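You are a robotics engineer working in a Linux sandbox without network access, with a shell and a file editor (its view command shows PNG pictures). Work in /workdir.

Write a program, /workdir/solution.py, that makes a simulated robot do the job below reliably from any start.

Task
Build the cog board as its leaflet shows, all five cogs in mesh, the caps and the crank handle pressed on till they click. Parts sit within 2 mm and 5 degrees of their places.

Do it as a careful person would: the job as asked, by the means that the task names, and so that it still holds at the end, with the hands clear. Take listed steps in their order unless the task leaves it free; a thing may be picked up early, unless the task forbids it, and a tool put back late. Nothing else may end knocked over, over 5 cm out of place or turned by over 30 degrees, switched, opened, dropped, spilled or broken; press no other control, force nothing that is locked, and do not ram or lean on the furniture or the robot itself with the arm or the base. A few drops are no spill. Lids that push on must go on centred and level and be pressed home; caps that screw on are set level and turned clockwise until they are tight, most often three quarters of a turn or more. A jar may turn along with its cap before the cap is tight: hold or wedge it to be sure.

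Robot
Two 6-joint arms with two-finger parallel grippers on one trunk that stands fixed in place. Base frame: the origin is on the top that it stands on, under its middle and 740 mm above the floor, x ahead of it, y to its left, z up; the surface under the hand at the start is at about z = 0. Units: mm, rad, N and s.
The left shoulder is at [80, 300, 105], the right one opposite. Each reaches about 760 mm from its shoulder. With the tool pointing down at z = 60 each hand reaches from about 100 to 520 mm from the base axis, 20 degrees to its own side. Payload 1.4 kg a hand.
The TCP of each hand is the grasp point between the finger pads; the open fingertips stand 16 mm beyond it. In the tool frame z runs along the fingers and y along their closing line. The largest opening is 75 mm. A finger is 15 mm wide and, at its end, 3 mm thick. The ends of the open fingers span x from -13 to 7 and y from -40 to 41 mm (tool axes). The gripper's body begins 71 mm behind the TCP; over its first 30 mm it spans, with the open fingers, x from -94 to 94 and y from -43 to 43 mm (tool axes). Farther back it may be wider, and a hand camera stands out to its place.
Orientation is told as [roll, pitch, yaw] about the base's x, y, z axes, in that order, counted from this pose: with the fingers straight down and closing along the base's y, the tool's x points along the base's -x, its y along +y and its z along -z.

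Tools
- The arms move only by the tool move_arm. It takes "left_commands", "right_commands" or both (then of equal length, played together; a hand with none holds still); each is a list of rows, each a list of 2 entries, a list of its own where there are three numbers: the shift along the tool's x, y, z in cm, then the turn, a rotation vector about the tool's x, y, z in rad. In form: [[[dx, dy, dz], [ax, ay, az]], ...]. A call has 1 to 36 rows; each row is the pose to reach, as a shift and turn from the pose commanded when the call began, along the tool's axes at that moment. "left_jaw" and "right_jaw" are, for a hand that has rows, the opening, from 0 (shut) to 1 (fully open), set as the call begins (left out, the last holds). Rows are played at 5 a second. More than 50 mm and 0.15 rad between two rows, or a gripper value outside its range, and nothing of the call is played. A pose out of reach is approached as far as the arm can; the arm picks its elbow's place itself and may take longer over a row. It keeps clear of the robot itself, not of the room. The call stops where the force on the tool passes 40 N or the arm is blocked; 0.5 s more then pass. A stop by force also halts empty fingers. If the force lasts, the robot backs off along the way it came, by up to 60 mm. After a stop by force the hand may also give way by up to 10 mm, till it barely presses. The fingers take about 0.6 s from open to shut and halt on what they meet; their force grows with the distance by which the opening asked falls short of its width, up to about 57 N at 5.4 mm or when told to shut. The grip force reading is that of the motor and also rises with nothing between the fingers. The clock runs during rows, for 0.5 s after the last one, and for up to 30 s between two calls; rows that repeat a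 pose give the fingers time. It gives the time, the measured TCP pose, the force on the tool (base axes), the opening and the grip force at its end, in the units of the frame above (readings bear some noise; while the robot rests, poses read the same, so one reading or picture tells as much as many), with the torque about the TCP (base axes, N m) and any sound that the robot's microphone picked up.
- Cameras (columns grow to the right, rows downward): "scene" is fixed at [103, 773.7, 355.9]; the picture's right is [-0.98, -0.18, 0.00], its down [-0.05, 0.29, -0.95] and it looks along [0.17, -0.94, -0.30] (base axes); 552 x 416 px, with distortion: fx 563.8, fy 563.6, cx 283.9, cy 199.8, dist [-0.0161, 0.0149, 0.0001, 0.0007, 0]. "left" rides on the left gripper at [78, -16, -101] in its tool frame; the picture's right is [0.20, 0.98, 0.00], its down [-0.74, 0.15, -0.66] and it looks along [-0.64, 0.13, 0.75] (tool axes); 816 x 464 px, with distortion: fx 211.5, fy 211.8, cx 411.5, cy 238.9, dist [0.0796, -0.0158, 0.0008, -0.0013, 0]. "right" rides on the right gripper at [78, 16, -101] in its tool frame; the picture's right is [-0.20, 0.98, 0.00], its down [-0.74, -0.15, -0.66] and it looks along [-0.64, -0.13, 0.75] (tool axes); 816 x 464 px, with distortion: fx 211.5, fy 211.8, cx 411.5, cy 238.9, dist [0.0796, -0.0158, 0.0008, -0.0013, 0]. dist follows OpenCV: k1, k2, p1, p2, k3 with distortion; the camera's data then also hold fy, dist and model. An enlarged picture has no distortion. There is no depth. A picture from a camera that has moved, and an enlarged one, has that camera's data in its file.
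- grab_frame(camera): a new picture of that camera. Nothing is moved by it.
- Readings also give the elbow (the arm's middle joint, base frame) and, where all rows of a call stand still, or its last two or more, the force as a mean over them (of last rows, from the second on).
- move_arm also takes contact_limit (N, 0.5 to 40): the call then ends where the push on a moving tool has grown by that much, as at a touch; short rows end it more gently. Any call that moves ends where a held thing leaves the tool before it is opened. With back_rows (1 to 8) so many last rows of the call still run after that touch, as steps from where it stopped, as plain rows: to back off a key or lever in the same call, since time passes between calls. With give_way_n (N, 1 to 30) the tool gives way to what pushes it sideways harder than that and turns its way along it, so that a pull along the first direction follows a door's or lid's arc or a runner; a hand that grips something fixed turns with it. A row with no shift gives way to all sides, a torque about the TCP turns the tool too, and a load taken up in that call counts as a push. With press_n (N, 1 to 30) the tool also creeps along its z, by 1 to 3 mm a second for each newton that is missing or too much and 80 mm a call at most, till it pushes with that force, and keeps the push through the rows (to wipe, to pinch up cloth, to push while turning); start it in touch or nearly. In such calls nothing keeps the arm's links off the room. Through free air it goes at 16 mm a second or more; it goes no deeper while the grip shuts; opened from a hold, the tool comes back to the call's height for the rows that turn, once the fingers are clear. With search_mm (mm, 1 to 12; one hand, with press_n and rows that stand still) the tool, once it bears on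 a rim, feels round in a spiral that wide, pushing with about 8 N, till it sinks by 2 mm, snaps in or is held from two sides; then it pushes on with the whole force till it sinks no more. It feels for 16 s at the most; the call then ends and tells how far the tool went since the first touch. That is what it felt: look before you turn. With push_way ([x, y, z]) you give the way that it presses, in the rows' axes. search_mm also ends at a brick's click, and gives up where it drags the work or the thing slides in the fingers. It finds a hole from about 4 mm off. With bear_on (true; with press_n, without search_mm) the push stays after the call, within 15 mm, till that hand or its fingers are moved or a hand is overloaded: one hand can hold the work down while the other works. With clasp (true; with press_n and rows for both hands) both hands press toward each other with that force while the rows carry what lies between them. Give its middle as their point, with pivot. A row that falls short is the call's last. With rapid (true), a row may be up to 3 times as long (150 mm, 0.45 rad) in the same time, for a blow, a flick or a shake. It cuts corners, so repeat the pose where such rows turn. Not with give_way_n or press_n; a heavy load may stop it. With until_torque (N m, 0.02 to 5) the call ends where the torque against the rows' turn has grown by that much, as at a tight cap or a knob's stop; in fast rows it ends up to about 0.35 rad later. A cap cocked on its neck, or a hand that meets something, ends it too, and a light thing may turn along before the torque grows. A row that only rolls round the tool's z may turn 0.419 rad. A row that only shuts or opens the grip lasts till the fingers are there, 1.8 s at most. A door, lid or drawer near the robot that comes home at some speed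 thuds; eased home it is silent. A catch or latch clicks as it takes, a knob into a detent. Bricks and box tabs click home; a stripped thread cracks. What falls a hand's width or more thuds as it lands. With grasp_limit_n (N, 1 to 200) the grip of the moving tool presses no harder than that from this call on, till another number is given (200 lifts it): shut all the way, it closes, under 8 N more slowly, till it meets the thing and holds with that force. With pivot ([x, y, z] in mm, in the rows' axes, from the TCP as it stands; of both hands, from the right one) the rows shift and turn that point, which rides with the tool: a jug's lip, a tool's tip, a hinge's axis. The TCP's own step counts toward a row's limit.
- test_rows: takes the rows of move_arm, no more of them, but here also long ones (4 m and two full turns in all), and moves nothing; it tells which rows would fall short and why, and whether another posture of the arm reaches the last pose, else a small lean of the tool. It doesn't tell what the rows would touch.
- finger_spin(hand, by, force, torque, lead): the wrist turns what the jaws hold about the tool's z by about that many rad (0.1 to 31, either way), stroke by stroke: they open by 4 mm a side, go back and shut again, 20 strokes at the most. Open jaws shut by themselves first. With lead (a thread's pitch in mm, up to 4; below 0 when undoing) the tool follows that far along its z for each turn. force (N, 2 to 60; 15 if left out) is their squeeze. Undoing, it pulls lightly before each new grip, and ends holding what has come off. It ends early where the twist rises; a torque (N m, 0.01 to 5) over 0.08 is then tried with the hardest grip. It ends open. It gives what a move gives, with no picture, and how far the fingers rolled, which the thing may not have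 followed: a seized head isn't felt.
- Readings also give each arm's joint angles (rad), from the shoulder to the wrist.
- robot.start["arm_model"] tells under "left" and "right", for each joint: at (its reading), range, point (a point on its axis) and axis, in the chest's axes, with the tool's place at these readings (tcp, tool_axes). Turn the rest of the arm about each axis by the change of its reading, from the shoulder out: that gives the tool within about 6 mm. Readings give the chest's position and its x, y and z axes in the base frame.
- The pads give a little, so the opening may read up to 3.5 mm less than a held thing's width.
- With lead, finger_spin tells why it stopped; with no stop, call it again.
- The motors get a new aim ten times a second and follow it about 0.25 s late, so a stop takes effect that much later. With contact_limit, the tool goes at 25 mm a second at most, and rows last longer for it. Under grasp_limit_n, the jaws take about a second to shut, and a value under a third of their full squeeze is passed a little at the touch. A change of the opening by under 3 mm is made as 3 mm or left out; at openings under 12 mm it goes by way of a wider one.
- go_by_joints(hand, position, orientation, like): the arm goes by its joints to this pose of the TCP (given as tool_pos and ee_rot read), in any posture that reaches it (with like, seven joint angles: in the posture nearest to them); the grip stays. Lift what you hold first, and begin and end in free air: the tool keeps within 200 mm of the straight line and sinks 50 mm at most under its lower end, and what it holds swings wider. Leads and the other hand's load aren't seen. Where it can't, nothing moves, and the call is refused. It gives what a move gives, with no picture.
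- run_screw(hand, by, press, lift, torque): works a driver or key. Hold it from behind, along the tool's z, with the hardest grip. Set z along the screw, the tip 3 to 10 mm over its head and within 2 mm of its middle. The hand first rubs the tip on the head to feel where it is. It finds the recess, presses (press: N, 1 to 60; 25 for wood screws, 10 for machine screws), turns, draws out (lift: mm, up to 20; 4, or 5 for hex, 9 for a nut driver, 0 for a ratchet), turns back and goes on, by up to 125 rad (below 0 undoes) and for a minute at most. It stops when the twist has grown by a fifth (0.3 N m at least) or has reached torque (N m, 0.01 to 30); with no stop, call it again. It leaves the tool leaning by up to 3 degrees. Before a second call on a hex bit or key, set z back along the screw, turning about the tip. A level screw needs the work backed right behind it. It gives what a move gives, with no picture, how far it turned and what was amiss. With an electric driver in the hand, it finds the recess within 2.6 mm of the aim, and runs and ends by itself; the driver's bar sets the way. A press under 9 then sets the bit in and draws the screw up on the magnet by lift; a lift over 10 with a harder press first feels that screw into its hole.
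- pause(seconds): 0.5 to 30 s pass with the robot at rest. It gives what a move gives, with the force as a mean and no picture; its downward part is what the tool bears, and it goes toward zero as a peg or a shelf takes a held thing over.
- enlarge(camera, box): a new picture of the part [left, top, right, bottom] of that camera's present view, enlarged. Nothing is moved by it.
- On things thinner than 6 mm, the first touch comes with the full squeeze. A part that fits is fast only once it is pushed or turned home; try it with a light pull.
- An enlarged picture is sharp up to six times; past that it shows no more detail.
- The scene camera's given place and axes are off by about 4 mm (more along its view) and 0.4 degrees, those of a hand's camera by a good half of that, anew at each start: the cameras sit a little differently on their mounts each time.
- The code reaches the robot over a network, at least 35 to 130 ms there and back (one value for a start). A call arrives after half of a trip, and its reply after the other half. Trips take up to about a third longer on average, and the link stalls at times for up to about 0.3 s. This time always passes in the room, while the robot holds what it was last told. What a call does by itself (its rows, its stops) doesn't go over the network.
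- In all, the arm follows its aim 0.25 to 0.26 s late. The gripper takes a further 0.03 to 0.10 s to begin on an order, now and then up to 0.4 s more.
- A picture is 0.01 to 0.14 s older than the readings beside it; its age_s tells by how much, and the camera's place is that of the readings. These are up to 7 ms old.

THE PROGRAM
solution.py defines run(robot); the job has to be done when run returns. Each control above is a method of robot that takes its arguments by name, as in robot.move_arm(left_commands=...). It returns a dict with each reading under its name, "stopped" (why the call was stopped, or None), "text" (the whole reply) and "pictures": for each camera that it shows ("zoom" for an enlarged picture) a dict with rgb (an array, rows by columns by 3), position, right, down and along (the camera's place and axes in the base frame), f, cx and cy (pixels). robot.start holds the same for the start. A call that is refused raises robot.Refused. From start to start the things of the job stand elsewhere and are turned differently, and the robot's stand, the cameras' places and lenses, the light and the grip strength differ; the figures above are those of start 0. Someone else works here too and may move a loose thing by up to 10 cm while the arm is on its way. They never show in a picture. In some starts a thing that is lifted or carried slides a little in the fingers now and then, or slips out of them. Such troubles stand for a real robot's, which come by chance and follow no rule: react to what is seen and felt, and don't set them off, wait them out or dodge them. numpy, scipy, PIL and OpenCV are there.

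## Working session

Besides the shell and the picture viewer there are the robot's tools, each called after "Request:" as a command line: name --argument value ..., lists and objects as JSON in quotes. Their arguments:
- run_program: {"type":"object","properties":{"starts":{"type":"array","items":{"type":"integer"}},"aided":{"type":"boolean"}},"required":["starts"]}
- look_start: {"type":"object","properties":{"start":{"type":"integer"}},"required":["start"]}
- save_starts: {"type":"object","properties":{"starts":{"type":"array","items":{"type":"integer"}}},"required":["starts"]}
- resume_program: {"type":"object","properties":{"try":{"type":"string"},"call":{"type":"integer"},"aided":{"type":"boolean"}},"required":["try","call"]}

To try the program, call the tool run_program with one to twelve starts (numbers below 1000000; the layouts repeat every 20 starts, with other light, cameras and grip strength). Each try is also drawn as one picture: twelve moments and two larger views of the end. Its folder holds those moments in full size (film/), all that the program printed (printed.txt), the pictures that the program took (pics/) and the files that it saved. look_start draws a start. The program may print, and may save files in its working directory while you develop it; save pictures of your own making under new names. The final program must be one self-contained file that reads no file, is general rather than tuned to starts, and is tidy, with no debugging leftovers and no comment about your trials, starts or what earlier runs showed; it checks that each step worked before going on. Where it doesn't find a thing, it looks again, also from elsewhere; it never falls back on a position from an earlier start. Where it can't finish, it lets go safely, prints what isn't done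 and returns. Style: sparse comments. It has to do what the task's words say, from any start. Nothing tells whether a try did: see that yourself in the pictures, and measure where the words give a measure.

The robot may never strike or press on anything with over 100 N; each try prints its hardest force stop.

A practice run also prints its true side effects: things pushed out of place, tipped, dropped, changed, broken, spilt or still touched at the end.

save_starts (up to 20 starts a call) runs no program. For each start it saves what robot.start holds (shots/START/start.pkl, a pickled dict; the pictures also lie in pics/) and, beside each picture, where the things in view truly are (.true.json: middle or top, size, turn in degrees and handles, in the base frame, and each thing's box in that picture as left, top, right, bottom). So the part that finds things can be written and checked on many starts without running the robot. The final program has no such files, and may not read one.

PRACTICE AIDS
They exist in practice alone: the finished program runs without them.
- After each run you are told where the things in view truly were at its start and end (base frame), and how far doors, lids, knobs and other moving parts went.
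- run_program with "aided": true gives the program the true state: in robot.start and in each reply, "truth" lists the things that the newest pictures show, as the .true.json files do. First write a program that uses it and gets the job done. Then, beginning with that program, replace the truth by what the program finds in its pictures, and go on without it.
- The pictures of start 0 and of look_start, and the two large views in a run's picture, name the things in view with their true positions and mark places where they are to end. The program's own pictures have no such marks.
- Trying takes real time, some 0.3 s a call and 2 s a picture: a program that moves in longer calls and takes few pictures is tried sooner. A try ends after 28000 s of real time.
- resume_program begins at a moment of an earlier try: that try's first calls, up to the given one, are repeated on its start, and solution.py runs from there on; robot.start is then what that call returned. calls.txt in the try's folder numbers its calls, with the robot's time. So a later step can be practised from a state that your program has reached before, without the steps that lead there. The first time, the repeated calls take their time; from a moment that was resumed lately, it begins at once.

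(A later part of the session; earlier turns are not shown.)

```bash
cd /workdir && cat src/c_arm.py src/d_eyes.py
```

```text
# ---------------------------------------------------------------- arms

STIFFNESS = np.array([80, 80, 80, 10, 10, 10]) * 1e3
FRICTION = np.array([5, 17, 13, 12, 9, 11]) * 1e-3
BACKLASH = np.array([2.6, 1.2, 0.4, 0.9, 1.6, 1.5]) * 1e-3
STICK = np.array([3, 5, 3.5, 3, 3, 3.5]) * 1e-3
SUBSETS = [np.flatnonzero([n >> j & 1 for j in range(6)]) for n in range(1, 64)]

# Errors of an arm's readings: joint offsets, sag, tool, base, and what is left at the present pose.
ERROR_MEAN = np.r_[np.zeros(6), -0.01, -0.003, -0.025, -0.03, np.zeros(15)]
ERROR_SPREAD = np.r_[[0.04] * 6, 0.01, 0.01, 0.015, 0.015, [1.5] * 3, [0.01] * 3, 1.0, 0.004, 0.004,
                     [0.5] * 3, [0.002] * 3]
DRIFT = slice(19, 25)


class Setback(Exception):
    """A step did not work and has to be taken up again."""


class Arm:
    """Drives one arm joint by joint, making up for friction."""

    def __init__(self, robot, side):
        self.robot, self.side = robot, side
        self.sign = 1 if side == "left" else -1
        self.base = np.array([60.0, 300.0 * self.sign, 105.0])
        self.error = ERROR_MEAN.copy()
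        self.lag = np.array([FRICTION, FRICTION])
        self.slack = np.zeros(6)
        self.q = self.aim = None
        self.read(robot.start)
        picture = robot.start["pictures"][side]
        self.mount = self.told_mount = inv(self.reading) @ camera_pose(picture)
        self.mount_doubt = np.diag([2.0] * 3 + [0.004] * 3) ** 2
        self.gain = white_balance(picture)
        self.looked_from = self.reading
        self.load = self.grasp = None

    def read(self, reply):
        a = np.array(reply[self.side + "_joint angles"])
        R = Rotation.from_euler("xyz", reply[self.side + "_ee_rot"]).as_matrix() @ DOWN
        self.width, self.text = reply[self.side + "_width"], reply["text"]
        self.force = np.array(reply[self.side + "_ft_force"])
        self.arrive(pose(reply[self.side + "_tool_pos"], R),
                    np.r_[-self.sign * a[0], a[1], a[3], a[4], self.sign * (a[5] - PI / 2), self.sign * a[6]])

    def arrive(self, reading, rough):
        q = inverse(self.base, reading)
        q = rough if q is None else q
        if self.q is not None:
            self.slack = np.clip(self.slack + q - self.q, -BACKLASH, BACKLASH)
        self.q, self.reading = q, reading

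    def model(self, q, error=None):
        """Where the tool truly is at these joint angles."""
        e = self.error if error is None else error
        T, J = forward(self.base, q), jacobian(self.base, q)
        weight = (J[2] + np.cross(J[3:].T, T[:3, :3] @ [-40, 0, -120])[:, 2]) / 300
        T = forward(self.base, q + e[:6] + np.r_[0, e[6:10], 0] * weight) @ nudge(np.eye(4), e[10:16])
        stand = pose(self.base + [0, 0, e[16]], rot([e[17], e[18], 0])) @ pose(-self.base)
        return nudge(stand @ T, e[DRIFT])

    @property
    def joints(self):
        return self.q - self.slack

    @property
    def tool(self):
        return self.model(self.joints)

    @property
    def camera(self):
        return self.tool @ self.mount

    def solve(self, T):
        q = self.joints
        for _ in range(3):
            q = inverse(self.base, forward(self.base, q) @ inv(self.model(q)) @ T)
            if q is None:
                return None
        return q if (q > LOW).all() and (q < HIGH).all() else None

    def sync(self):
        """Makes the commanded pose a known one."""
        q = np.clip(self.q, LOW, HIGH)
        T = forward(self.base, q)
        angles = Rotation.from_matrix(T[:3, :3] @ DOWN).as_euler("xyz")
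        self.read(self.robot.go_by_joints(hand=self.side, position=T[:3, 3].tolist(), orientation=angles.tolist()))
        self.aim = q

    def rows(self, poses):
        start = inv(forward(self.base, self.aim))
        return [[((start @ T)[:3, 3] / 10).tolist(), between(np.eye(4), start @ T)[3:].tolist()] for T in poses]

    def play(self, aims, jaw=None):
        steps = [self.aim]
        for aim in aims:
            d = between(forward(self.base, steps[-1]), forward(self.base, aim))
            n = int(max(norm(d[:3]) / 45, norm(d[3:]) / 0.14)) + 1
            steps += list(np.linspace(steps[-1], aim, n + 1)[1:])
        for k in range(1, len(steps), 36):
            part = steps[k:k + 36]
            order = {self.side + "_commands": self.rows([forward(self.base, q) for q in part])}
            if jaw is not None:
                order[self.side + "_jaw"] = min(jaw / 75, 1.0)
            reply = self.robot.move_arm(**order)
            self.aim = part[-1]
            self.read(reply)
            trace(self, reply, part)  #dbg
            if reply["stopped"]:
                self.back_off()
                raise Setback("the %s arm was stopped: %s" % (self.side, reply["stopped"]))

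    def back_off(self):
        up = self.reading[2, :3] * np.clip(110 - self.reading[2, 3], 0, 50) / 10
        rows = [[(up * k / 4).tolist(), [0, 0, 0]] for k in range(1, 5)]
        self.read(self.robot.move_arm(**{self.side + "_commands": rows}))
        self.sync()

    def can_reach(self, postures):
        rows = self.rows([forward(self.base, q) for q in postures])
        return "short" not in self.robot.test_rows(**{self.side + "_commands": rows})["text"]

    def ahead(self, way):
        return np.where(way > 0, self.lag[0], -self.lag[1]) * (way != 0)

    def follow(self, path, jaw=None, free=True):
        """Runs through joint angles, each joint led by its friction."""
        way, mark, turned, aims = np.zeros(6), self.joints, self.q, []
        for q in path:
            moves = np.abs(q - mark) > 0.003
            new = np.where(moves, np.sign(q - mark), way)
            turned, way, mark = np.where(new != way, mark, turned), new, np.where(moves, q, mark)
            aims.append(q + self.ahead(way) + np.where(way == 0, self.slack, way * BACKLASH))
        self.play(aims + aims[-1:], jaw)
        moved = (self.q - turned) * way > 0.012
        self.slack = np.where(moved, way * BACKLASH, self.slack)
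        if not free:
            return
        lag = self.aim - self.q
        if (np.abs(lag) > FRICTION + 0.035).any():
            self.back_off()
            raise Setback("the %s arm fell short of its aim" % self.side)
        for j in np.flatnonzero(moved & (lag * way > 0)):
            self.lag[int(way[j] < 0), j] += 0.25 * (abs(lag[j]) - self.lag[int(way[j] < 0), j])

    def path(self, q0, q1, step=30.0):
        """Joint angles along an arc round the arm's base."""
        A, B = forward(self.base, q0), forward(self.base, q1)
        a, b = A[:3, 3] - self.base, B[:3, 3] - self.base
        swing = wrap(np.arctan2(b[1], b[0]) - np.arctan2(a[1], a[0]))
        b = rot([0, 0, -swing]) @ b
        length = np.hypot(norm(b - a), swing * max(norm(a[:2]), norm(b[:2])))
        n = int(max(length / step, np.abs(q1 - q0).max() / 0.13)) + 1
        out = []
        for s in np.arange(1, n + 1) / n:
            plain = q0 + (q1 - q0) * s
            T = forward(self.base, plain)
            T[:3, 3] = self.base + rot([0, 0, swing * s]) @ (a + (b - a) * s)
            q = inverse(self.base, T)
            out.append(plain if q is None else np.clip(q, LOW, HIGH))
        return out

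    def above(self, q, height):
        """The posture over q with the tool at least that high, drawn in if it must be."""
        T = self.model(q)
        inward = np.r_[self.base[:2] - T[:2, 3], 0]
        if T[2, 3] >= height:
            return q
        for shift in (0, 10, 20, 35, 50, 70):
            for tilt in (0, 0.1, 0.25):
                turn = np.cross(inward, [0, 0, -tilt]) / norm(inward)
                found = self.solve(nudge(raised(T, height - T[2, 3]), np.r_[inward / norm(inward) * shift, turn]))
                if found is not None:
                    return found
        raise Setback("the %s arm cannot rise here" % self.side)

    def goal(self, T):
        q = self.solve(T)
        if q is None:
            raise Setback("out of the %s arm's reach" % self.side)
        return q

    def line(self, T, jaw=None, step=15.0):
        self.follow(self.path(self.joints, self.goal(T), step), jaw)

    def travel(self, T, height, jaw=None):
        """Up to a safe height, over, and down to T."""
        end = self.goal(T)
        stops = [self.joints, self.above(self.joints, height), self.above(end, height), end]
        path = []
        for q0, q1, step in zip(stops, stops[1:], (20, 35, 20)):
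            if q0 is not q1 and np.abs(q1 - q0).max() > 0.002:
                path += self.path(q0, q1, step) + [q1]
        self.follow(path or [end], jaw)

    def grip(self, width):
        self.play([self.q] * 4, width)

    def settle(self, goal, point, tolerance, later=()):
        """Inches single joints till a point of the tool is where it would be at goal.

        Joints in `later` are left alone and counted as if they were there already.
        """
        later = list(later)
        target = forward(self.base, goal) @ pose(point)
        J = jacobian(self.base, goal)
        J[:3] += np.cross(J[3:].T, target[:3, 3] - forward(self.base, goal)[:3, 3]).T
        J /= np.array(tolerance)[:, None]
        scatter = ((J * STICK) ** 2).sum(0)
        last = np.zeros(6)
        for attempt in range(12):
            off = goal - self.joints
            off[later] = 0
            miss = J @ off
            if miss @ miss < 1.5 + 0.25 * attempt:
                break
            options = []
            for subset in SUBSETS:
                if not set(subset) & set(later):
                    move = np.zeros(6)
                    move[subset] = np.linalg.lstsq(J[:, subset], miss, rcond=None)[0]
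                    options.append((((miss - J @ move) ** 2).sum() + 0.3 * scatter[subset].sum(), move))
            move = min(options, key=lambda option: option[0])[1]
            way = np.sign(move)
            lead = self.ahead(way) * np.clip(0.6 + 25 * np.abs(move), 0, 1)
            lead = np.where(way == last, way * np.maximum(way * lead, way * (self.aim - self.q)), lead)
            self.play([self.q + lead + np.where(way == last, 0.7, 1) * move])
            last = way

    def lean_on(self, force):
        """Joint offsets that make the tool push down with this force."""
        return jacobian(self.base, self.q).T @ [0, 0, -force, 0, 0, 0] / STIFFNESS


class Tracker:
    """Kalman filter over both arms' errors and the board's pose."""

    def __init__(self, arms):
        n = len(ERROR_MEAN)
        self.arms, self.board = arms, None
        self.slots = {arm: np.arange(k * n, (k + 1) * n) for k, arm in enumerate(arms)}
        self.P = np.diag(np.r_[np.tile(ERROR_SPREAD, 2), np.ones(6)] ** 2)

    def loosen_board(self, shift, turn):
        self.P[-6:, -6:] += np.diag([shift, shift, 0, 0, 0, turn]) ** 2

    def reset_board(self, T):
        self.board = spin(heading(T), [T[0, 3], T[1, 3], 0])
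        self.P[-6:], self.P[:, -6:] = 0, 0
        self.P[-6:, -6:] = np.diag([25, 25, 0.1, 0.0005, 0.0005, 0.15]) ** 2

    def arm_moved(self, arm):
        d = between(arm.looked_from, arm.reading)
        keep = np.exp(-(norm(d[:3]) + 150 * norm(d[3:]) + 3) / 80)
        arm.looked_from = arm.reading
        arm.error[DRIFT] *= keep
        k = self.slots[arm][DRIFT]
        self.P[k] *= keep
        self.P[:, k] *= keep
        self.P[k, k] += (1 - keep ** 2) * ERROR_SPREAD[DRIFT] ** 2

    def predict(self, arm, joints):
        """The board in the camera's frame, its sensitivity to the state, and its covariance."""
        def seen(d):
            return inv(arm.model(joints, arm.error + d[:-6]) @ arm.mount) @ nudge(self.board, d[-6:])

        k = np.r_[self.slots[arm], -6:0]
        T = seen(np.zeros(len(k)))
        H = np.zeros((6, len(self.P)))
        H[:, k] = np.array([between(T, seen(1e-4 * d)) for d in np.eye(len(k))]).T / 1e-4
        return T, H, H @ self.P @ H.T

    def update(self, arm, joints, H, covariance, fit):
        gain = self.P @ H.T @ np.linalg.inv(covariance)
        for _ in range(4):
            d = gain @ between(inv(arm.model(joints) @ arm.mount) @ self.board, fit.pose)
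            self.board = nudge(self.board, d[-6:])
            for each in self.arms:
                each.error += d[self.slots[each]]
        self.P -= gain @ (covariance - fit.covariance) @ gain.T
        self.P = (self.P + self.P.T) / 2


# ---------------------------------------------------------------- what is where

class Thing:
    """A loose part as last seen."""

    def __init__(self, kind, T, score):
        self.kind, self.pose, self.score = kind, T, score


class Seat:
    """A place on the board; `pose` is that of the part in it, in the board's frame."""

    def __init__(self, kind, peg, level, entry):
        self.kind, self.peg, self.level, self.entry = kind, peg, level, entry
        self.name = kind.name if kind is not CAP else "cap over the " + COGS[peg].name
        self.pose = None


class Scene:
    """Keeps track of the board and the parts through the hand cameras."""

    def __init__(self, robot, arms):
        self.robot, self.arms = robot, arms
        self.tracker = Tracker(arms)
        self.pegs, self.peg_doubt = None, None
        self.things, self.overviews = [], []
        self.seats = [Seat(kind, k, BOARD_TOP, STUD_TOP) for k, kind in enumerate(COGS)]
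        self.seats += [Seat(CAP, k, SHOULDER, STUD_TOP) for k in range(5)]
        self.seats.append(Seat(HANDLE, 0, BOARD_TOP + 12, BOARD_TOP + PIN_TOP))

    @property
    def board(self):
        return self.tracker.board

    def filled(self):
        return [seat for seat in self.seats if seat.pose is not None]

    def ground(self, p):
        on_board = self.board is not None and (np.abs(apply(inv(self.board), p)[:2]) < BOARD_HALF).all()
        return BOARD_TOP if on_board else 2.0

    def goal(self, seat):
        """Where a seat's part belongs on the board; cogs turned to mesh, the crank as in the leaflet."""
        if seat.kind is HANDLE:
            return pose(np.r_[apply(self.seats[0].pose, [CRANK, 0, 0])[:2], seat.level])
        phase = -PI / 2
        if seat.kind.teeth and seat.peg:
            mate = self.seats[seat.peg - 1]
            dx, dy = self.pegs[seat.peg] - self.pegs[mate.peg]
            line = np.arctan2(dy, dx)
            phase = line + PI + (PI - wrap(heading(mate.pose) - line, 2 * PI / mate.kind.teeth) * mate.kind.teeth) / seat.kind.teeth
        return spin(phase, np.r_[self.pegs[seat.peg], seat.level])

    # pictures

    def wide(self, arm):
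        return self.take(arm, self.robot.grab_frame(camera=arm.side)["pictures"][arm.side])

    def zoom(self, arm, centre, radius):
        """An enlarged picture of a ball round a point of the room."""
        lens = self.robot.start["pictures"][arm.side]
        X = apply(inv(arm.camera), centre)
        x = X[:2] / max(X[2], 30)
        u = x * (1 + lens["dist"][0] * min(x @ x, 2)) * lens["f"] + [lens["cx"], lens["cy"]]
        size = np.array(lens["rgb"].shape[1::-1])
        half = size / 2 / np.clip(size[1] / 2 / (radius * lens["f"] / max(X[2], 30) * np.sqrt(1 + x @ x)), 1.5, 5)
        u = np.clip(u, half, size - half)
        box = [int(v) for v in np.r_[np.ceil(u - half), u + half]]
        return self.take(arm, self.robot.enlarge(camera=arm.side, box=box)["pictures"]["zoom"])

    def take(self, arm, picture):
        arm.arrive(camera_pose(picture) @ inv(arm.told_mount), arm.q)
        self.tracker.arm_moved(arm)
        return View(picture, arm.gain)

    def blockers(self, arm, board=None, but=None):
        """Convex bodies that may hide things from this camera."""
        tool = inv(arm.mount)
        out = [(planes, tool @ T) for planes, T in hand_hulls(arm.width)]
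        if arm.load is not None and but is not arm:
            out += [(planes, tool @ arm.grasp) for planes in arm.load.hulls]
        if self.board is not None:
            board = inv(arm.camera) @ self.board if board is None else board
            out += [(planes, board @ seat.pose) for seat in self.filled() if seat is not but for planes in seat.kind.hulls]
        return out

    def covered(self, arm, view):
        mask = hand_mask(view, inv(arm.mount), arm.width)
        if arm.load is not None:
            mask |= arm.load.mesh.mask(view, inv(arm.mount) @ arm.grasp)
        return mask

    def calibrate(self, arm, view):
        """Corrects the camera's place on the hand from the fingers' outline."""
        T = inv(arm.mount)
        roots = hull([(x, y, z) for x in (-100, 8) for y in (-90, 90) for z in (-70, -38)])
        fit = Fit([view], [(Mesh(*[solid[1:] for solid in fingers(arm.width)]), "dark")], T, arm.mount_doubt,
                  [(roots, T)], [6, 4, 2.5, 1.5, 1, 0.7])
        note("mount", arm.side, fit.quality, fit.seen, between(arm.told_mount, inv(fit.pose)))  #dbg
        snap("mount", [view], [(Mesh(*fingers(arm.width)), fit.pose)])  #dbg
        if fit.quality > 0.4:
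            arm.mount, arm.mount_doubt = inv(fit.pose), fit.covariance + np.diag([0.3] * 3 + [0] * 3) ** 2

    # the board

    def fit_board(self, arm, views):
        T, H, covariance = self.tracker.predict(arm, arm.joints)
        doubt = np.sqrt(np.trace(covariance[:3, :3]) + 200 ** 2 * np.trace(covariance[3:, 3:]))
        reaches = [r for r in (28, 20, 14, 10, 6, 3.5, 2, 1.2, 0.8) if r < max(2.5 * doubt, 7)]
        layers = BOARD + ([] if self.pegs is None else [(Mesh(*[lathe(PEG, p, 20) for p in self.pegs]), None)])
        fit = Fit(views, layers, T, covariance, self.blockers(arm, T), reaches)
        share = (fit.agree + 3) / (fit.seen + 3)
        fit.good = (fit.agree[0] > 60 and share[0] > 0.7 and share[1] > 0.5 and share[-1] > 0.3 and fit.surprise < 9
                    and np.trace(fit.covariance[:3, :3]) < 3 ** 2)
        fit.accept = lambda: self.tracker.update(arm, arm.joints, H, covariance, fit)
        note("board", arm.side, fit.good, fit.agree, fit.seen, "doubt %.1f surprise %.1f" % (doubt, fit.surprise), np.sqrt(np.diag(fit.covariance))[:3])  #dbg
        return fit

    def see_board(self, arm, views):
        """Updates the board's pose, searching for it anew if it is not where it was."""
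        tracker = self.tracker
        before = tracker.board, tracker.P.copy()
        fit = None
        if self.board is not None:
            for shift in (0.2, 5):
                tracker.loosen_board(shift, shift / 150)
                fit = self.fit_board(arm, views)
                if fit.good:
                    break
        if fit is None or not fit.good:
            tries = []
            for T in guess_board(views[0], arm.camera, self.covered(arm, views[0])):
                tracker.reset_board(T)
                fit = self.fit_board(arm, views)
                if fit.good and (fit.agree[1] > 15 or fit.agree[2:].sum() > 80):
                    tries.append((fit, tracker.board))
            if not tries:
                tracker.board, tracker.P = before
                snap("noboard", views, [] if fit is None else [(m, fit.pose) for m, _ in BOARD])  #dbg
                return False
            fit, tracker.board = max(tries, key=lambda t: 2 * t[0].agree.sum() - t[0].seen.sum())
        fit.accept()
        if self.pegs is not None:
            self.refine_pegs(views, fit.pose, self.blockers(arm))
        return True

    def refine_pegs(self, views, board, blockers):
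        found = np.zeros(5, bool)
        for k, peg in enumerate(self.pegs):
            T = board @ pose(np.r_[peg, 0])
            fit = Fit(views, [(PEG_MESH, None)], T, spread(T, [1, 1, 0.05, 1e-4, 1e-4, 1e-4]), blockers, [2, 1.2, 0.8])
            if fit.agree[0] > 15 and fit.quality > 0.5:
                axes = board[:3, :2]
                noise = np.linalg.inv(axes.T @ fit.information[:3, :3] @ axes + 0.1 * np.eye(2)) + 0.2 ** 2 * np.eye(2)
                doubt = self.peg_doubt[k] + 0.2 ** 2 * np.eye(2)
                gain = doubt @ np.linalg.inv(doubt + noise)
                self.pegs[k] = peg + gain @ ((inv(board) @ fit.pose)[:2, 3] - peg)
                self.peg_doubt[k], found[k] = doubt - gain @ doubt, True
        return found

    def measure_pegs(self, shots):
        """Finds the pegs in enlarged pictures of the board; true if all five are confirmed."""
        self.pegs = find_pegs([shot[:3] for shot in shots])
        self.peg_doubt = np.array([np.eye(2)] * 5)
        found = sum(self.refine_pegs([view], T, blockers).astype(int) for view, T, _, blockers in shots)
        links = norm(np.diff(self.pegs, axis=0), axis=1)
        note("pegs", self.pegs.ravel(), links, found)  #dbg
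        for view, T, _, blockers in shots: snap("pegs", [view], [(PEG_MESH, T @ pose(np.r_[p, 0])) for p in self.pegs])  #dbg
        if found.min() < 2 or np.abs(links - LINKS_BETWEEN_PEGS).max() > 1.5:
            self.pegs = None
        return self.pegs is not None

    # the parts

    def spot_things(self, view, camera, covered, kinds):
        for seat in self.filled():
            covered = covered | cv2.dilate(seat.kind.mesh.mask(view, inv(camera) @ self.board @ seat.pose), np.ones((5, 5), np.uint8))
        for kind in kinds:
            for score, T in find_parts(view, camera, covered, kind, self.ground):
                same = [t for t in self.things if t.kind is kind and norm(t.pose[:2, 3] - T[:2, 3]) < 28]
                if not same:
                    self.things.append(Thing(kind, T, score))
                elif score > same[0].score:
                    same[0].pose, same[0].score = T, score

    def wanted(self, kind):
        return sum(seat.kind is kind and seat.pose is None for seat in self.seats)

    def best(self, kind):
        """The likeliest sightings, as many as there are such parts left."""
        found = sorted((t for t in self.things if t.kind is kind), key=lambda t: -t.score)
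        return found[:self.wanted(kind)]

    def measure(self, arm, views, kind, T, sigma, reaches, but=None):
        """Fits a part near the pose T of the room; gives the fit and the pose."""
        T = inv(arm.camera) @ T
        fit = Fit(views, kind.layers, T, spread(T, sigma), self.blockers(arm, but=but), reaches)
        snap(kind.colour, views, [(kind.mesh, fit.pose)], self.blockers(arm, but=but))  #dbg
        note("measure", kind.name, "%.2f" % fit.quality, fit.seen, (arm.camera @ fit.pose)[:3, 3], "lean %.1f" % np.degrees(lean(arm.camera @ fit.pose)), np.sqrt(np.diag(fit.covariance))[:3])  #dbg
        return fit, arm.camera @ fit.pose

    def see_thing(self, arm, thing):
        """Looks closely at a loose part and updates its pose; false if it is not about."""
        kind = thing.kind
        view = self.wide(arm)
        others = [t for t in self.things if t is not thing and t.kind is kind]
        found = [(norm(T[:2, 3] - thing.pose[:2, 3]) - 60 * score, T)
                 for score, T in find_parts(view, arm.camera, self.covered(arm, view), kind, self.ground)
                 if norm(T[:2, 3] - thing.pose[:2, 3]) < 140 and not self.seated_at(kind, T)]
        for _, T in sorted(found, key=lambda f: f[0])[:2]:
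            close = self.zoom(arm, apply(T, [0, 0, kind.height / 2]), max(kind.radius, kind.height / 2) + 14)
            again = [S for _, S in find_parts(close, arm.camera, self.covered(arm, close), kind, self.ground)
                     if norm(S[:2, 3] - T[:2, 3]) < 12]
            fit, T = self.measure(arm, [close], kind, (again + [T])[0], [5, 5, 4, 0.015, 0.015, 0.1], [4, 2.5, 1.5, 1, 0.7])
            if fit.quality > 0.65:
                pinned = turn_to_pin(close, fit.pose) if kind is COGS[0] else None
                thing.pose, thing.score = T if pinned is None else arm.camera @ pinned, 1 + fit.quality
                self.things = [t for t in self.things if t not in others or norm(t.pose[:2, 3] - T[:2, 3]) > 20]
                return True
        self.things.remove(thing)
        self.spot_things(view, arm.camera, self.covered(arm, view), [kind])
        return False

    def seated_at(self, kind, T):
        return any(seat.kind is kind and norm((self.board @ seat.pose)[:2, 3] - T[:2, 3]) < 45 for seat in self.filled())

    def see_load(self, arm, views):
        """Updates how the part sits in the fingers."""
        kind, tool = arm.load, inv(arm.mount)
        start = arm.grasp.copy()
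        start[1, 3] = 0
        for loose, reaches in ((1, [3, 2, 1.2, 0.8, 0.6]), (3, [9, 6, 4, 2.5, 1.5, 1, 0.6])):
            sigma = np.array([1.2 * loose, 0.5, 1.2 * loose, 0.008, 0.015 * loose ** 2, 0.03 * loose])
            fit = Fit(views, kind.layers, tool @ start, spread(tool, sigma), self.blockers(arm, but=arm), reaches, margin=0.6)
            note("load", kind.name, "%.2f" % fit.quality, fit.seen, "surprise %.1f" % fit.surprise, between(arm.grasp, arm.mount @ fit.pose) * [1, 1, 1, 57, 57, 57], np.sqrt(np.diag(fit.covariance))[:3])  #dbg
            if fit.quality > 0.7 and fit.surprise < 4:
                break
        snap("load", views, [(kind.mesh, fit.pose)], self.blockers(arm, but=arm))  #dbg
        if fit.quality > 0.55:
            arm.grasp = arm.mount @ fit.pose
        return fit.quality > 0.55

    def see_seat(self, arm, views, seat):
        """Measures the part in a seat; true if it is down and level. A cog's turn is updated."""
        fit, T = self.measure(arm, views, seat.kind, self.board @ seat.pose,
                              [0.6, 0.6, 2, 0.02, 0.02, 0.1], [3.5, 2, 1.2, 0.8], but=seat)
        T = inv(self.board) @ T
        off = T[:3, 3] - self.goal(seat)[:3, 3]
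        note("seat", seat.name, off, "lean %.1f turn %.1f" % (np.degrees(lean(T)), np.degrees(wrap(heading(T) - heading(seat.pose)))))  #dbg
        good = fit.quality > 0.55 and norm(off[:2]) < 2 and abs(off[2]) < 1.6 and lean(T) < 0.07
        if good:
            seat.pose = spin(heading(T), np.r_[T[:2, 3], seat.level])
        return good
```

```bash
cd /workdir && cat src/e_job.py src/z_debug.py; cat dev/build.sh
```

```text
# ---------------------------------------------------------------- the job

CLEAR = 85.0
TILTS = (0.0, 0.15, 0.3, 0.42, -0.2, -0.4, -0.55)
YAWS = np.arange(24) * PI / 12


def stance(kind, p, yaw, tilt):
    """The tool's pose when it holds an upright part that stands at p."""
    rise = kind.tips + 6.3 * np.cos(tilt) + 6.4 * abs(np.sin(tilt))
    return tool_pose(np.add(p, [0, 0, rise]), yaw, tilt) @ pose([0, 0, -9])


def hand_points(width):
    """Points over the fingers, half open and shut on the part, the gripper's body and the camera."""
    points = []
    for solid in fingers(width) + fingers(width + 10):
        for upper, lower, n in zip(solid, solid[1:], (2, 5, 8)):
            points += [upper + (lower - upper) * (k + 1) / n for k in range(n)]
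    points.append([(x, y, -71) for x in np.linspace(-94, 94, 13) for y in np.linspace(-43, 43, 7)])
    points.append([(x, y, -85) for x in (85, 105) for y in (-35, 0, 35)])
    return np.vstack(points)


class Job:
    def __init__(self, robot):
        self.arms = [Arm(robot, "left"), Arm(robot, "right")]
        self.scene = Scene(robot, self.arms)
        self.hands = {kind: hand_points(kind.width) for kind in KINDS}
        self.parked = set()
        self.far = 0.0

    # moving about

    def use(self, arm):
        for other in self.arms:
            if other is not arm:
                self.park(other)
        self.parked.discard(arm)

    def station(self, arm, inward, jaw=None):
        """A high viewpoint near the arm's base, swung that many degrees toward the middle."""
        yaw = -arm.sign * np.radians(inward)
        p = np.r_[arm.base[:2] + 205 * np.array([np.cos(yaw), np.sin(yaw)]), 140]
        arm.travel(tool_pose(p, yaw), self.height(arm), jaw)

    def park(self, arm):
        if arm not in self.parked:
            self.station(arm, -15)
            self.parked.add(arm)

    def height(self, arm):
        """Tool height at which the fingers and their load clear everything."""
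        return CLEAR + (TIP + 5 if arm.load is None else max(norm(arm.grasp[:3, 3]), TIP))

    # looking round

    def overview(self, arm, inward, shots=None):
        scene = self.scene
        self.use(arm)
        self.station(arm, inward, 75 if arm.load is None else None)
        view = scene.wide(arm)
        seen = scene.see_board(arm, [view])
        scene.overviews.append((arm, arm.joints, view, scene.covered(arm, view)))
        if seen and shots is not None:
            self.study_board(arm, view, shots)

    def study_board(self, arm, view, shots):
        scene = self.scene
        close = scene.zoom(arm, apply(scene.board, [0, -10, 30]), 85)
        if scene.see_board(arm, [view, close]):
            shots.append((close, inv(arm.camera) @ scene.board, scene.covered(arm, close), scene.blockers(arm)))

    def list_things(self):
        scene = self.scene
        scene.things = []
        for arm, joints, view, covered in scene.overviews:
            scene.spot_things(view, arm.model(joints) @ arm.mount, covered, [k for k in KINDS if scene.wanted(k)])
        note("things", " | ".join("%s %.2f %d %d" % (t.kind.colour, t.score, *t.pose[:2, 3]) for t in scene.things))  #dbg
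        return all(sum(t.score > 0.7 for t in scene.best(kind)) == scene.wanted(kind) for kind in KINDS)

    def survey(self):
        scene, shots = self.scene, []
        for arm in self.arms:
            arm.sync()
            self.station(arm, -15, 75)
            self.parked.add(arm)
        for arm in self.arms:
            scene.calibrate(arm, scene.wide(arm))
            arm.grip(30)
            scene.calibrate(arm, scene.zoom(arm, apply(arm.tool, [0, 0, 0]), 32))
            for inward in (55, 20, -15):
                self.overview(arm, inward, shots)
            self.parked.add(arm)
        for inward in (-55, 80, 0, 40):
            for arm in self.arms[::-1]:
                if scene.board is None or not self.list_things():
                    self.overview(arm, inward, shots)
        if scene.board is None:
            raise Setback("the board was not found")
        self.list_things()
        self.far = max([t.pose[0, 3] for kind in KINDS for t in scene.best(kind)] + [scene.board[0, 3] + 100])
        for y, turn in ((50, 0.4), (-70, -0.4), (50, -0.4), (-70, 0.4), (0, 0)):
            if shots and scene.measure_pegs(shots):
                return
            p = apply(scene.board, [0, y, 125])
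            arm = min(self.arms, key=lambda a: norm(p - a.base))
            yaw = np.arctan2(*(p - arm.base)[1::-1]) + turn
            self.use(arm)
            arm.travel(arm.model(arm.above(arm.goal(tool_pose(p * [1, 1, 0.3], yaw, 0.1)), 125)), 125, 75)
            view = scene.wide(arm)
            if scene.see_board(arm, [view]):
                self.study_board(arm, view, shots)
        raise Setback("the pegs were not found")

    def search(self, kind, near):
        """Looks round again, nearest arm first, till a part of this kind shows."""
        scene = self.scene
        scene.overviews = []
        for inwards in ((55, 20, -15), (-55, 80, 0, 40)):
            for arm in sorted(self.arms, key=lambda a: abs(a.base[1] - near)):
                for inward in inwards:
                    self.overview(arm, inward)
                    _, _, view, covered = scene.overviews[-1]
                    scene.spot_things(view, arm.camera, covered, [kind])
                    if any(t.score > 0.7 for t in scene.best(kind)):
                        return
        if not scene.best(kind):
            raise Setback("no %s was found" % kind.name)

    # planning

    def obstacles(self, but=None):
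        """Upright cylinders (x, y, radius, top) round everything known."""
        scene = self.scene
        parts = [(t.kind, t.pose) for kind in KINDS for t in scene.best(kind) if t is not but]
        parts += [(seat.kind, scene.board @ seat.pose) for seat in scene.filled() if seat is not but]
        out = [(*apply(T, [x, 0, 0])[:2], r, T[2, 3] + top) for kind, T in parts for x, r, _, top in kind.bulk]
        out += [(*apply(scene.board, np.r_[peg, 0])[:2], 5, STUD_TOP + 3) for peg in scene.pegs]
        return np.array(out + [(0, 0, 55, 600)])

    def strain(self, arm, kind, T, part, obstacles, lift):
        """How awkward it is to hold the tool at T, on a part at that pose, and `lift` above; inf if impossible."""
        cost = 0.0
        for h in (lift, 0):
            q = inverse(arm.base, raised(T, h))
            if q is None:
                return np.inf
            room = np.minimum(q - arm.error[:6] - LOW, HIGH - q + arm.error[:6]).min()
            if room < 0.06 or q[2] < 0.55:
                return np.inf
            cost += 3 * max(0.25 - room, 0) + 1.5 * max(0.95 - q[2], 0)
        points = apply(T, self.hands[kind])
        apart = norm(obstacles[:, :2] - part[:2, 3], axis=1)
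        near = obstacles[(apart > 4) & (apart < 200)]
        gaps = np.maximum(norm(points[:, None, :2] - near[:, :2], axis=2) - near[:, 2], points[:, 2:] - near[:, 3] + 1)
        local = apply(inv(self.scene.board), points)
        gap = min(gaps.min(initial=99), np.maximum((np.abs(local[:, :2]) - BOARD_HALF).max(1), local[:, 2] - 15).min(),
                  points[np.abs(self.hands[kind][:, 0]) > 20, 2].min() - 9)
        for x, r, _, top in kind.bulk[2:]:
            gap = min(gap, np.maximum(norm(points[:, :2] - apply(part, [x, 0, 0])[:2], axis=1) - r,
                                      points[:, 2] - part[2, 3] - top).min() + 2)
        if gap < 2:
            return np.inf
        wrist = forward(arm.base, q, True)[1][3]
        ahead = max(points[:, 0].max(), apply(wrist, [0, 0, 74])[0] + 70 * abs(np.cos(q[0])), wrist[0, 3] + 45)
        crowding = 110 - norm(apply(T, [85, 0, -95])[:2] - arm.base[:2])
        return (cost + 0.25 * q[5] ** 2 + 0.25 * max(7 - gap, 0) + max(ahead - self.far - 60, 0) / 12
                + max(crowding, 0) / 25 + 2.5 * lean(T @ pose(R=DOWN)) ** 2 + norm(T[:2, 3] - arm.base[:2]) / 500)

    def grips(self, arm, kind, part, tilt, obstacles, lift, shift=0.0):
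        if norm(part[:2, 3] - arm.base[:2]) > 560:
            return np.full(len(YAWS), np.inf)
        return np.array([self.strain(arm, kind, stance(kind, part[:3, 3], yaw + shift, tilt), part, obstacles, lift)
                         for yaw in YAWS]) + 3 * max(-tilt, 0)

    def routes(self, thing, goal, lift, exact=False):
        """(cost, arm, yaw, tilt) of the ways to take a thing so that the same grip can put it at goal."""
        kind, obstacles = thing.kind, self.obstacles(thing)
        out = []
        for arm in self.arms:
            for tilt in TILTS:
                take = self.grips(arm, kind, thing.pose, tilt, obstacles, 30)
                if np.isfinite(take).any() and goal is not None:
                    put = self.grips(arm, kind, goal, tilt, obstacles, lift, heading(goal) - heading(thing.pose))
                    roomy = np.maximum(put, np.roll(put, 1)) if kind.teeth else put
                    take = take + (np.minimum(put, roomy.min() + 8) if exact else roomy.min())
                out += [(cost, arm, yaw, tilt) for cost, yaw in zip(take, YAWS) if np.isfinite(cost)]
        return sorted(out, key=lambda route: route[0])

    def first_route(self, thing, routes):
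        """The best route that keeps clear of the robot itself."""
        for route in routes[:40]:
            _, arm, yaw, tilt = route
            p = thing.pose[:3, 3]
            inward = np.r_[arm.base[:2] - p[:2], 0]
            if norm(inward) > 210:
                return route
            T = stance(thing.kind, p + 5 * inward / norm(inward), yaw, tilt)
            postures = [arm.solve(raised(T, h)) for h in (CLEAR - p[2], 30, 0)]
            if all(q is not None for q in postures) and arm.can_reach(postures):
                return route
        return None

    def free_spot(self, thing, arm, tilt, goal, lift):
        """Bare ground where this arm can leave the thing and some arm can take it on to goal."""
        scene, kind = self.scene, thing.kind
        spots = np.mgrid[110:420:20, -300:301:20, 2:3].reshape(3, -1).T.astype(float)
        obstacles = self.obstacles(thing)
        room = kind.radius + 22
        ok = (norm(spots[:, None, :2] - obstacles[:, :2], axis=2) - obstacles[:, 2]).min(1) > room + 8
        ok &= (np.abs(apply(inv(scene.board), spots)[:, :2]) - BOARD_HALF).max(1) > room
        disc = np.vstack([ring(r, 0, n=40) for r in np.linspace(2, kind.radius + 12, 14)])
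        bare = np.zeros(len(spots), bool)
        for looker, joints, view, covered in scene.overviews:
            u = view.pixels(apply(inv(looker.model(joints) @ looker.mount), spots[:, None] + disc))
            image = cv2.GaussianBlur(np.log(view.image + 20), (0, 0), 0.8)
            edge = np.sqrt((cv2.Sobel(image, -1, 1, 0) ** 2 + cv2.Sobel(image, -1, 0, 1) ** 2).sum(2)) / 8 > 0.045
            bare |= (view.inside(u, 2) & (pick(view.valid & (1 - covered) & ~edge, u) > 0)).all(1)
        spots = spots[ok & bare]
        worst = np.max([np.abs(norm(spots[:, :2] - a.base[:2], axis=1) - 300) for a in self.arms], 0)
        options = []
        for p in spots[np.argsort(worst)][:24:3]:
            here = self.grips(arm, kind, pose(p), tilt, obstacles, 30).min()
            if np.isfinite(here):
                onward = self.routes(Thing(kind, pose(p), 0), goal, lift)
                options += [(here + route[0], p) for route in onward[:1]]
        if not options:
            raise Setback("no free place to hand the %s over" % kind.name)
        return min(options, key=lambda option: option[0])[1]

    def best_turn(self, arm, goal, lift, exact=False):
        """The goal turned about its axis so that the load goes there most easily."""
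        kind, obstacles = arm.load, self.obstacles()
        turns = [goal @ spin(2 * PI * k / (kind.teeth or 36)) for k in range(kind.teeth or 36)]
        costs = [self.strain(arm, kind, T @ inv(arm.grasp), T, obstacles, lift) + 8 * (exact and k > 0)
                 for k, T in enumerate(turns)]
        note("turn", np.argmin(costs), "%.1f" % min(costs))  #dbg
        return 2 * PI * np.argmin(costs) / len(turns) if np.isfinite(min(costs)) else None

    # handling

    def fetch(self, thing, goal, lift, exact):
        """Picks a thing up; gives the arm and, if it cannot go on to goal, a spot to leave the thing at."""
        scene, kind = self.scene, thing.kind
        for _ in range(4):
            route = self.first_route(thing, self.routes(thing, goal, lift, exact))
            direct = route is not None and route[0] < 14
            if not direct:
                route = self.first_route(thing, self.routes(thing, None, lift))
            if route is None:
                scene.things.remove(thing)
                raise Setback("the %s is out of reach" % kind.name)
            _, arm, yaw, tilt = route
            note("route", kind.name, direct, "%.1f" % route[0], arm.side, "%.0f" % np.degrees(yaw), tilt, thing.pose[:3, 3])  #dbg
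            self.use(arm)
            before = thing.pose
            over = arm.above(arm.goal(stance(kind, before[:3, 3], yaw, tilt)), self.height(arm))
            arm.travel(arm.model(over), self.height(arm), kind.width + 14)
            if not scene.see_thing(arm, thing):
                raise Setback("the %s is not where it was" % kind.name)
            moved = between(before, thing.pose)
            if norm(moved[:2]) < 12 and not (exact and abs(moved[5]) > 0.15):
                break
        else:
            raise Setback("the %s keeps moving" % kind.name)
        spot = None if direct else self.free_spot(thing, arm, tilt, goal, lift)
        self.take(arm, thing, yaw, tilt)
        return arm, spot

    def take(self, arm, thing, yaw, tilt):
        scene, kind = self.scene, thing.kind
        T = stance(kind, thing.pose[:3, 3], yaw, tilt)
        arm.travel(raised(T, 5), T[2, 3] + kind.height - kind.tips + 12)
        view = scene.zoom(arm, apply(thing.pose, [0, 0, kind.height / 2]), max(kind.radius, kind.height / 2) + 10)
        fit, P = scene.measure(arm, [view], kind, thing.pose, [1.5, 1.5, 1.5, 0.01, 0.01, 0.03], [3.5, 2, 1.2, 0.7])
        if fit.quality < 0.55:
            raise Setback("the %s is not between the fingers" % kind.name)
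        thing.pose = P
        T = stance(kind, P[:3, 3], yaw, tilt)
        arm.line(T)
        arm.settle(arm.goal(T), [0, 0, 9], [0.9, 0.9, 1.0, 0.02, 0.02, 0.1])
        grasp = inv(arm.tool) @ P
        arm.grip(0)
        note("grip", kind.name, arm.width, grasp[:3, 3])  #dbg
        if not -4.5 < arm.width - kind.width < 1.5:
            arm.grip(kind.width + 14)
            raise Setback("the grip on the %s failed" % kind.name)
        scene.things.remove(thing)
        arm.load, arm.grasp = kind, grasp

    def lower(self, arm, level):
        """Moves the load straight down to a height; gives how far above it it has stopped."""
        upright = arm.tool @ arm.grasp
        T = raised(spin(heading(upright), upright[:3, 3]), level - upright[2, 3]) @ inv(arm.grasp)
        arm.follow(arm.path(arm.joints, arm.goal(T), 4), free=False)
        left = (arm.tool @ arm.grasp)[2, 3] - level
        note("lower", "%.1f left %.1f" % (level, left), (inv(self.scene.board) @ arm.tool @ arm.grasp)[:3, 3], "lean %.1f" % np.degrees(lean(arm.tool @ arm.grasp)), arm.force)  #dbg
        return left

    def release(self, arm):
        kind = arm.load
        arm.play([(arm.aim + arm.q) / 2, arm.q])
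        arm.grip(kind.width + 10)
        arm.load = None
        T = arm.tool
        arm.travel(arm.model(arm.above(arm.joints, self.height(arm))), T[2, 3] + kind.height - kind.tips + 8)

    def set_down(self, arm, spot):
        kind = arm.load
        turn = self.best_turn(arm, pose(spot), 30)
        if turn is None:
            raise Setback("the %s cannot be set down" % kind.name)
        T = spin(turn, spot + [0, 0, 12])
        arm.travel(T @ inv(arm.grasp), self.height(arm))
        if self.scene.see_load(arm, [self.scene.zoom(arm, apply(arm.tool @ arm.grasp, [0, 0, 12]), kind.radius + 20)]):
            arm.line(T @ inv(arm.grasp))
        self.lower(arm, -2)
        self.scene.things.append(Thing(kind, arm.tool @ arm.grasp, 1))
        self.release(arm)

    def sight(self, arm, seat):
        """Measures the board, the load, and the cog that the load has to match."""
        scene, kind = self.scene, seat.kind
        target = apply(scene.board @ scene.goal(seat), [0, 0, seat.entry - seat.level])
        load = apply(arm.tool @ arm.grasp, [0, 0, 8])
        radius = norm(load - target) / 2 + (kind.radius + 22 if kind.teeth else 45 if kind is HANDLE else 26)
        views = [scene.wide(arm), scene.zoom(arm, (load + target) / 2, radius)]
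        if not scene.see_load(arm, views[1:]):
            raise Setback("the %s cannot be made out in the fingers" % kind.name)
        if not scene.see_board(arm, views):
            raise Setback("the board is not in sight")
        if kind is HANDLE or kind.teeth and seat.peg:
            scene.see_seat(arm, views, scene.seats[max(seat.peg - 1, 0)])

    def line_up(self, arm, seat):
        """Brings the load to just over its peg; gives the joint angles at which it has begun to go on."""
        scene, kind = self.scene, seat.kind
        lift = seat.entry - seat.level + 22
        for _ in range(3):
            goal = scene.board @ scene.goal(seat)
            turn = self.best_turn(arm, goal, lift, kind is COGS[0])
            if turn is None:
                raise Setback("the %s cannot be put on as it is held" % kind.name)
            goal = goal @ spin(turn)
            over = arm.above(arm.goal(goal @ inv(arm.grasp)), self.height(arm))
            arm.travel(arm.model(over), self.height(arm))
            self.sight(arm, seat)
            if norm(between(goal, scene.board @ scene.goal(seat))[:2]) < 15:
                break
        tolerance = [0.7, 0.7, 2, 0.015, 0.015, 0.02] if kind.teeth else [0.35, 0.35, 1.5, 0.015, 0.015, 0.1]
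        for attempt in range(5):
            old, goal = goal, scene.board @ scene.goal(seat)
            goal = goal @ spin(heading(old) - heading(goal) - wrap(heading(old) - heading(goal), 2 * PI / (kind.teeth or 1000)))
            engaged = arm.goal(raised(goal, seat.entry - seat.level - 2) @ inv(arm.grasp))
            ready = engaged - np.eye(6)[1] * 6.5 / norm(goal[:2, 3] - arm.base[:2])
            miss = between(arm.model(ready) @ arm.grasp, arm.tool @ arm.grasp)
            note("miss", miss * [1, 1, 1, 57, 57, 57])  #dbg
            if norm(miss[:2]) > 4 or abs(miss[2]) > 4:
                arm.travel(arm.model(ready), min(arm.tool[2, 3], arm.model(ready)[2, 3] + 22))
            arm.settle(engaged, arm.grasp[:3, 3], tolerance, later=[1])
            if attempt and norm(miss[:2]) < 4 * tolerance[0]:
                return engaged
            self.sight(arm, seat)
        raise Setback("the %s could not be lined up" % kind.name)

    def put_on(self, arm, seat):
        scene, kind = self.scene, seat.kind
        engaged = self.line_up(arm, seat)
        note("peg", scene.goal(seat)[:2, 3], "load", (inv(scene.board) @ arm.tool @ arm.grasp)[:3, 3])  #dbg
        dip = np.eye(6)[1] * (engaged[1] - arm.joints[1])
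        arm.play([arm.q + dip * share + arm.ahead(np.sign(dip)) for share in (0.3, 0.6, 1, 1)])
        note("dipped", (inv(scene.board) @ arm.tool @ arm.grasp)[:3, 3], arm.force)  #dbg
        scene.tracker.loosen_board(1, 0.005)
        if kind.teeth:
            self.slide_down(arm, seat)
        else:
            self.press(arm, seat)
        T = inv(scene.board) @ arm.tool @ arm.grasp
        seat.pose = spin(heading(T), scene.goal(seat)[:3, 3])
        self.release(arm)
        views = [scene.wide(arm), scene.zoom(arm, apply(scene.board @ seat.pose, [0, 0, 12]), kind.radius + 25)]
        if not (scene.see_board(arm, views) and scene.see_seat(arm, views, seat)):
            note("NOT SEATED")  #dbg

    def slide_down(self, arm, seat):
        for _ in range(12):
            z = (arm.tool @ arm.grasp)[2, 3]
            if z < seat.level + 0.8:
                return
            self.lower(arm, max(z - 8, seat.level - 2))

    def press(self, arm, seat):
        for force in (3, 6, 9, 12, 16, 20, 24, 28, 32):
            arm.play([(arm.aim + arm.q + arm.lean_on(force)) / 2] + [arm.q + arm.lean_on(force)] * 2)
            note("press", force, (inv(self.scene.board) @ arm.tool @ arm.grasp)[:3, 3], "lean %.1f" % np.degrees(lean(arm.tool @ arm.grasp)), arm.force, [l for l in arm.text.split("\n") if "left_" not in l and "right_" not in l and "chest" not in l and "time_s" not in l])  #dbg
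            if "click" in arm.text:
                return

    def choose(self, seat):
        """The loose part for a seat; caps go to the pegs in their order across the table."""
        scene = self.scene
        if not any(t.score > 0.6 for t in scene.best(seat.kind)):
            self.search(seat.kind, scene.board[1, 3])
        things = sorted(scene.best(seat.kind), key=lambda t: t.pose[1, 3])
        across = [(scene.board @ scene.goal(s))[1, 3] for s in scene.seats if s.kind is seat.kind and s.pose is None]
        rank = sum(y < (scene.board @ scene.goal(seat))[1, 3] for y in across)
        return things[round(rank * (len(things) - 1) / max(len(across) - 1, 1))]

    def fill(self, seat):
        scene = self.scene
        lift, exact = seat.entry - seat.level + 22, seat.kind is COGS[0]
        thing = self.choose(seat)
        for _ in range(3):
            arm, spot = self.fetch(thing, scene.board @ scene.goal(seat), lift, exact)
            if spot is None:
                return self.put_on(arm, seat)
            self.set_down(arm, spot)
            thing = scene.things[-1]

    def build(self):
        self.survey()
        for seat in self.scene.seats:
            for attempt in range(3):
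                try:
                    note("=====", seat.name)  #dbg
                    self.fill(seat)
                    break
                except Setback as trouble:
                    print(trouble)
                    if any(arm.load for arm in self.arms):
                        raise
            else:
                raise Setback("gave up")
        for arm in self.arms:
            self.park(arm)


def run(robot):
    robot = record(robot)  #dbg
    job = Job(robot)
    try:
        job.build()
    except Setback as trouble:
        print("Not done:", trouble)
    finally:  #dbg
        finish(job)  #dbg


import pickle as _pk, os as _os, time as _tm
_D = dict(n=0, t=0.0, calls=[], log=[], k=0, save=True)
np.set_printoptions(precision=2, suppress=True, linewidth=250)
def note(*a):
    line = "[%d %.0fs] " % (_D["n"], _D["t"]) + " ".join(("%.2f" % x if isinstance(x, float) else str(x)) for x in a)
    _D["log"].append(line)
def trace(arm, reply, part):
    extra = [l for l in reply["text"].split("\n") if not l.startswith(("left_", "right_", "chest", "time_s"))]
    if extra or reply["stopped"]: note("REPLY", reply["stopped"], extra, arm.width)
def snap(name, views, items, blockers=()):
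    if not _D["save"]: return
    v = views[-1]; im = np.clip(v.image, 0, 255).astype(np.uint8)[..., ::-1].copy()
    for mesh, T in items:
        P, u, n = mesh.outline(v, T)
        for p in u[~hidden(apply(T, P), blockers, 0.6)]: cv2.circle(im, tuple(int(x) for x in np.round(p * 16)), 10, (255, 0, 255) if name in ("load", "white", "yellow", "green") else (255, 255, 0), -1, cv2.LINE_AA, 4)
    _D["k"] += 1; cv2.imwrite("d%03d_%02d_%s.jpg" % (_D["n"], _D["k"] % 100, name), im, [cv2.IMWRITE_JPEG_QUALITY, 88])
class record:
    def __init__(s, r): s.r = r; s.start = r.start; s.Refused = r.Refused; _D["start"] = r.start
    def __getattr__(s, name):
        def call(**kw):
            out = getattr(s.r, name)(**kw); _D["n"] += 1; _D["t"] = out.get("time_s", _D["t"])
            keep = {k: v for k, v in out.items() if k != "pictures"}
            keep["pictures"] = {c: {**{k: v for k, v in p.items() if k != "rgb"}, "png": cv2.imencode(".png", p["rgb"])[1] if _D["save"] else None} for c, p in out.get("pictures", {}).items()}
            _D["calls"].append((name, kw, keep)); return out
        return call
def finish(job):
    if not _D["save"]: return
    open("log.txt", "w").write("\n".join(_D["log"]) + "\n")
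    _pk.dump((_D["start"], _D["calls"]), open("rec.pkl", "wb"))
    print("calls", _D["n"], "cpu %.0f" % _tm.process_time(), "filled", len(job.scene.filled()), "notseated", sum("NOT SEATED" in l for l in _D["log"]))
#!/bin/bash
cd /workdir
if [ "$1" = final ]; then cat src/[a-y]_*.py | grep -v '#dbg$' > solution.py; else cat src/[a-z]_*.py > solution.py; fi
python3 -m py_compile solution.py && wc -l solution.py
```

Request:
run_program --starts '[1]'

```text
start 1: the program ran to its end; ended at 131 s after 106 calls; force stops 0; side effects: cog blue is still touched; picture: runs/009_start1/film.png
truly, at the start (base frame, mm): cog board middle [240.0, 20.0, 29.0], turned -90.0 degrees; red cog middle [225.0, 300.0, 17.0], turned 142.0 degrees; yellow cog middle [205.0, -265.0, 17.0], turned -146.0 degrees; blue cog middle [355.0, 295.0, 17.0], turned 68.0 degrees; green cog middle [222.0, -353.0, 17.0], turned -72.0 degrees; orange cog middle [296.0, -263.0, 17.0], turned 2.0 degrees; white peg cap middle [200.0, 387.0, 13.0], turned -90.0 degrees; white peg cap middle [260.0, 387.0, 13.0], turned -90.0 degrees; white peg cap middle [320.0, 387.0, 13.0], turned -90.0 degrees; white peg cap middle [308.0, -352.0, 13.0], turned -82.0 degrees; white peg cap middle [377.0, -247.0, 13.0], turned -82.0 degrees; purple crank handle middle [389.0, -336.0, 27.0], turned -82.0 degrees; small cog tray middle [296.0, -303.0, 6.0], turned -82.0 degrees; big cog tray middle [290.0, 325.0, 6.0], turned -90.0 degrees; cog board leaflet middle [552.0, 176.0, 133.0], turned -88.0 degrees
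truly, at the end (base frame, mm): cog board middle [240.0, 20.0, 29.0], turned -90.0 degrees; red cog middle [231.0, 111.0, 34.0], turned -90.0 degrees; yellow cog middle [260.0, 57.0, 34.0], turned -29.0 degrees; blue cog middle [232.0, 7.0, 75.0], turned 21.0 degrees; green cog middle [222.0, -353.0, 17.0], turned -72.0 degrees; orange cog middle [296.0, -263.0, 17.0], turned 2.0 degrees; white peg cap middle [200.0, 387.0, 13.0], turned -90.0 degrees; white peg cap middle [260.0, 387.0, 13.0], turned -90.0 degrees; white peg cap middle [320.0, 387.0, 13.0], turned -90.0 degrees; white peg cap middle [308.0, -352.0, 13.0], turned -82.0 degrees; white peg cap middle [377.0, -247.0, 13.0], turned -82.0 degrees; purple crank handle middle [389.0, -336.0, 27.0], turned -82.0 degrees; small cog tray middle [296.0, -303.0, 6.0], turned -82.0 degrees; big cog tray middle [290.0, 325.0, 6.0], turned -90.0 degrees; cog board leaflet middle [552.0, 176.0, 133.0], turned -88.0 degrees
the blue cog cannot be made out in the fingers
Not done: the blue cog cannot be made out in the fingers
calls 106 cpu 12 filled 2 notseated 1
```

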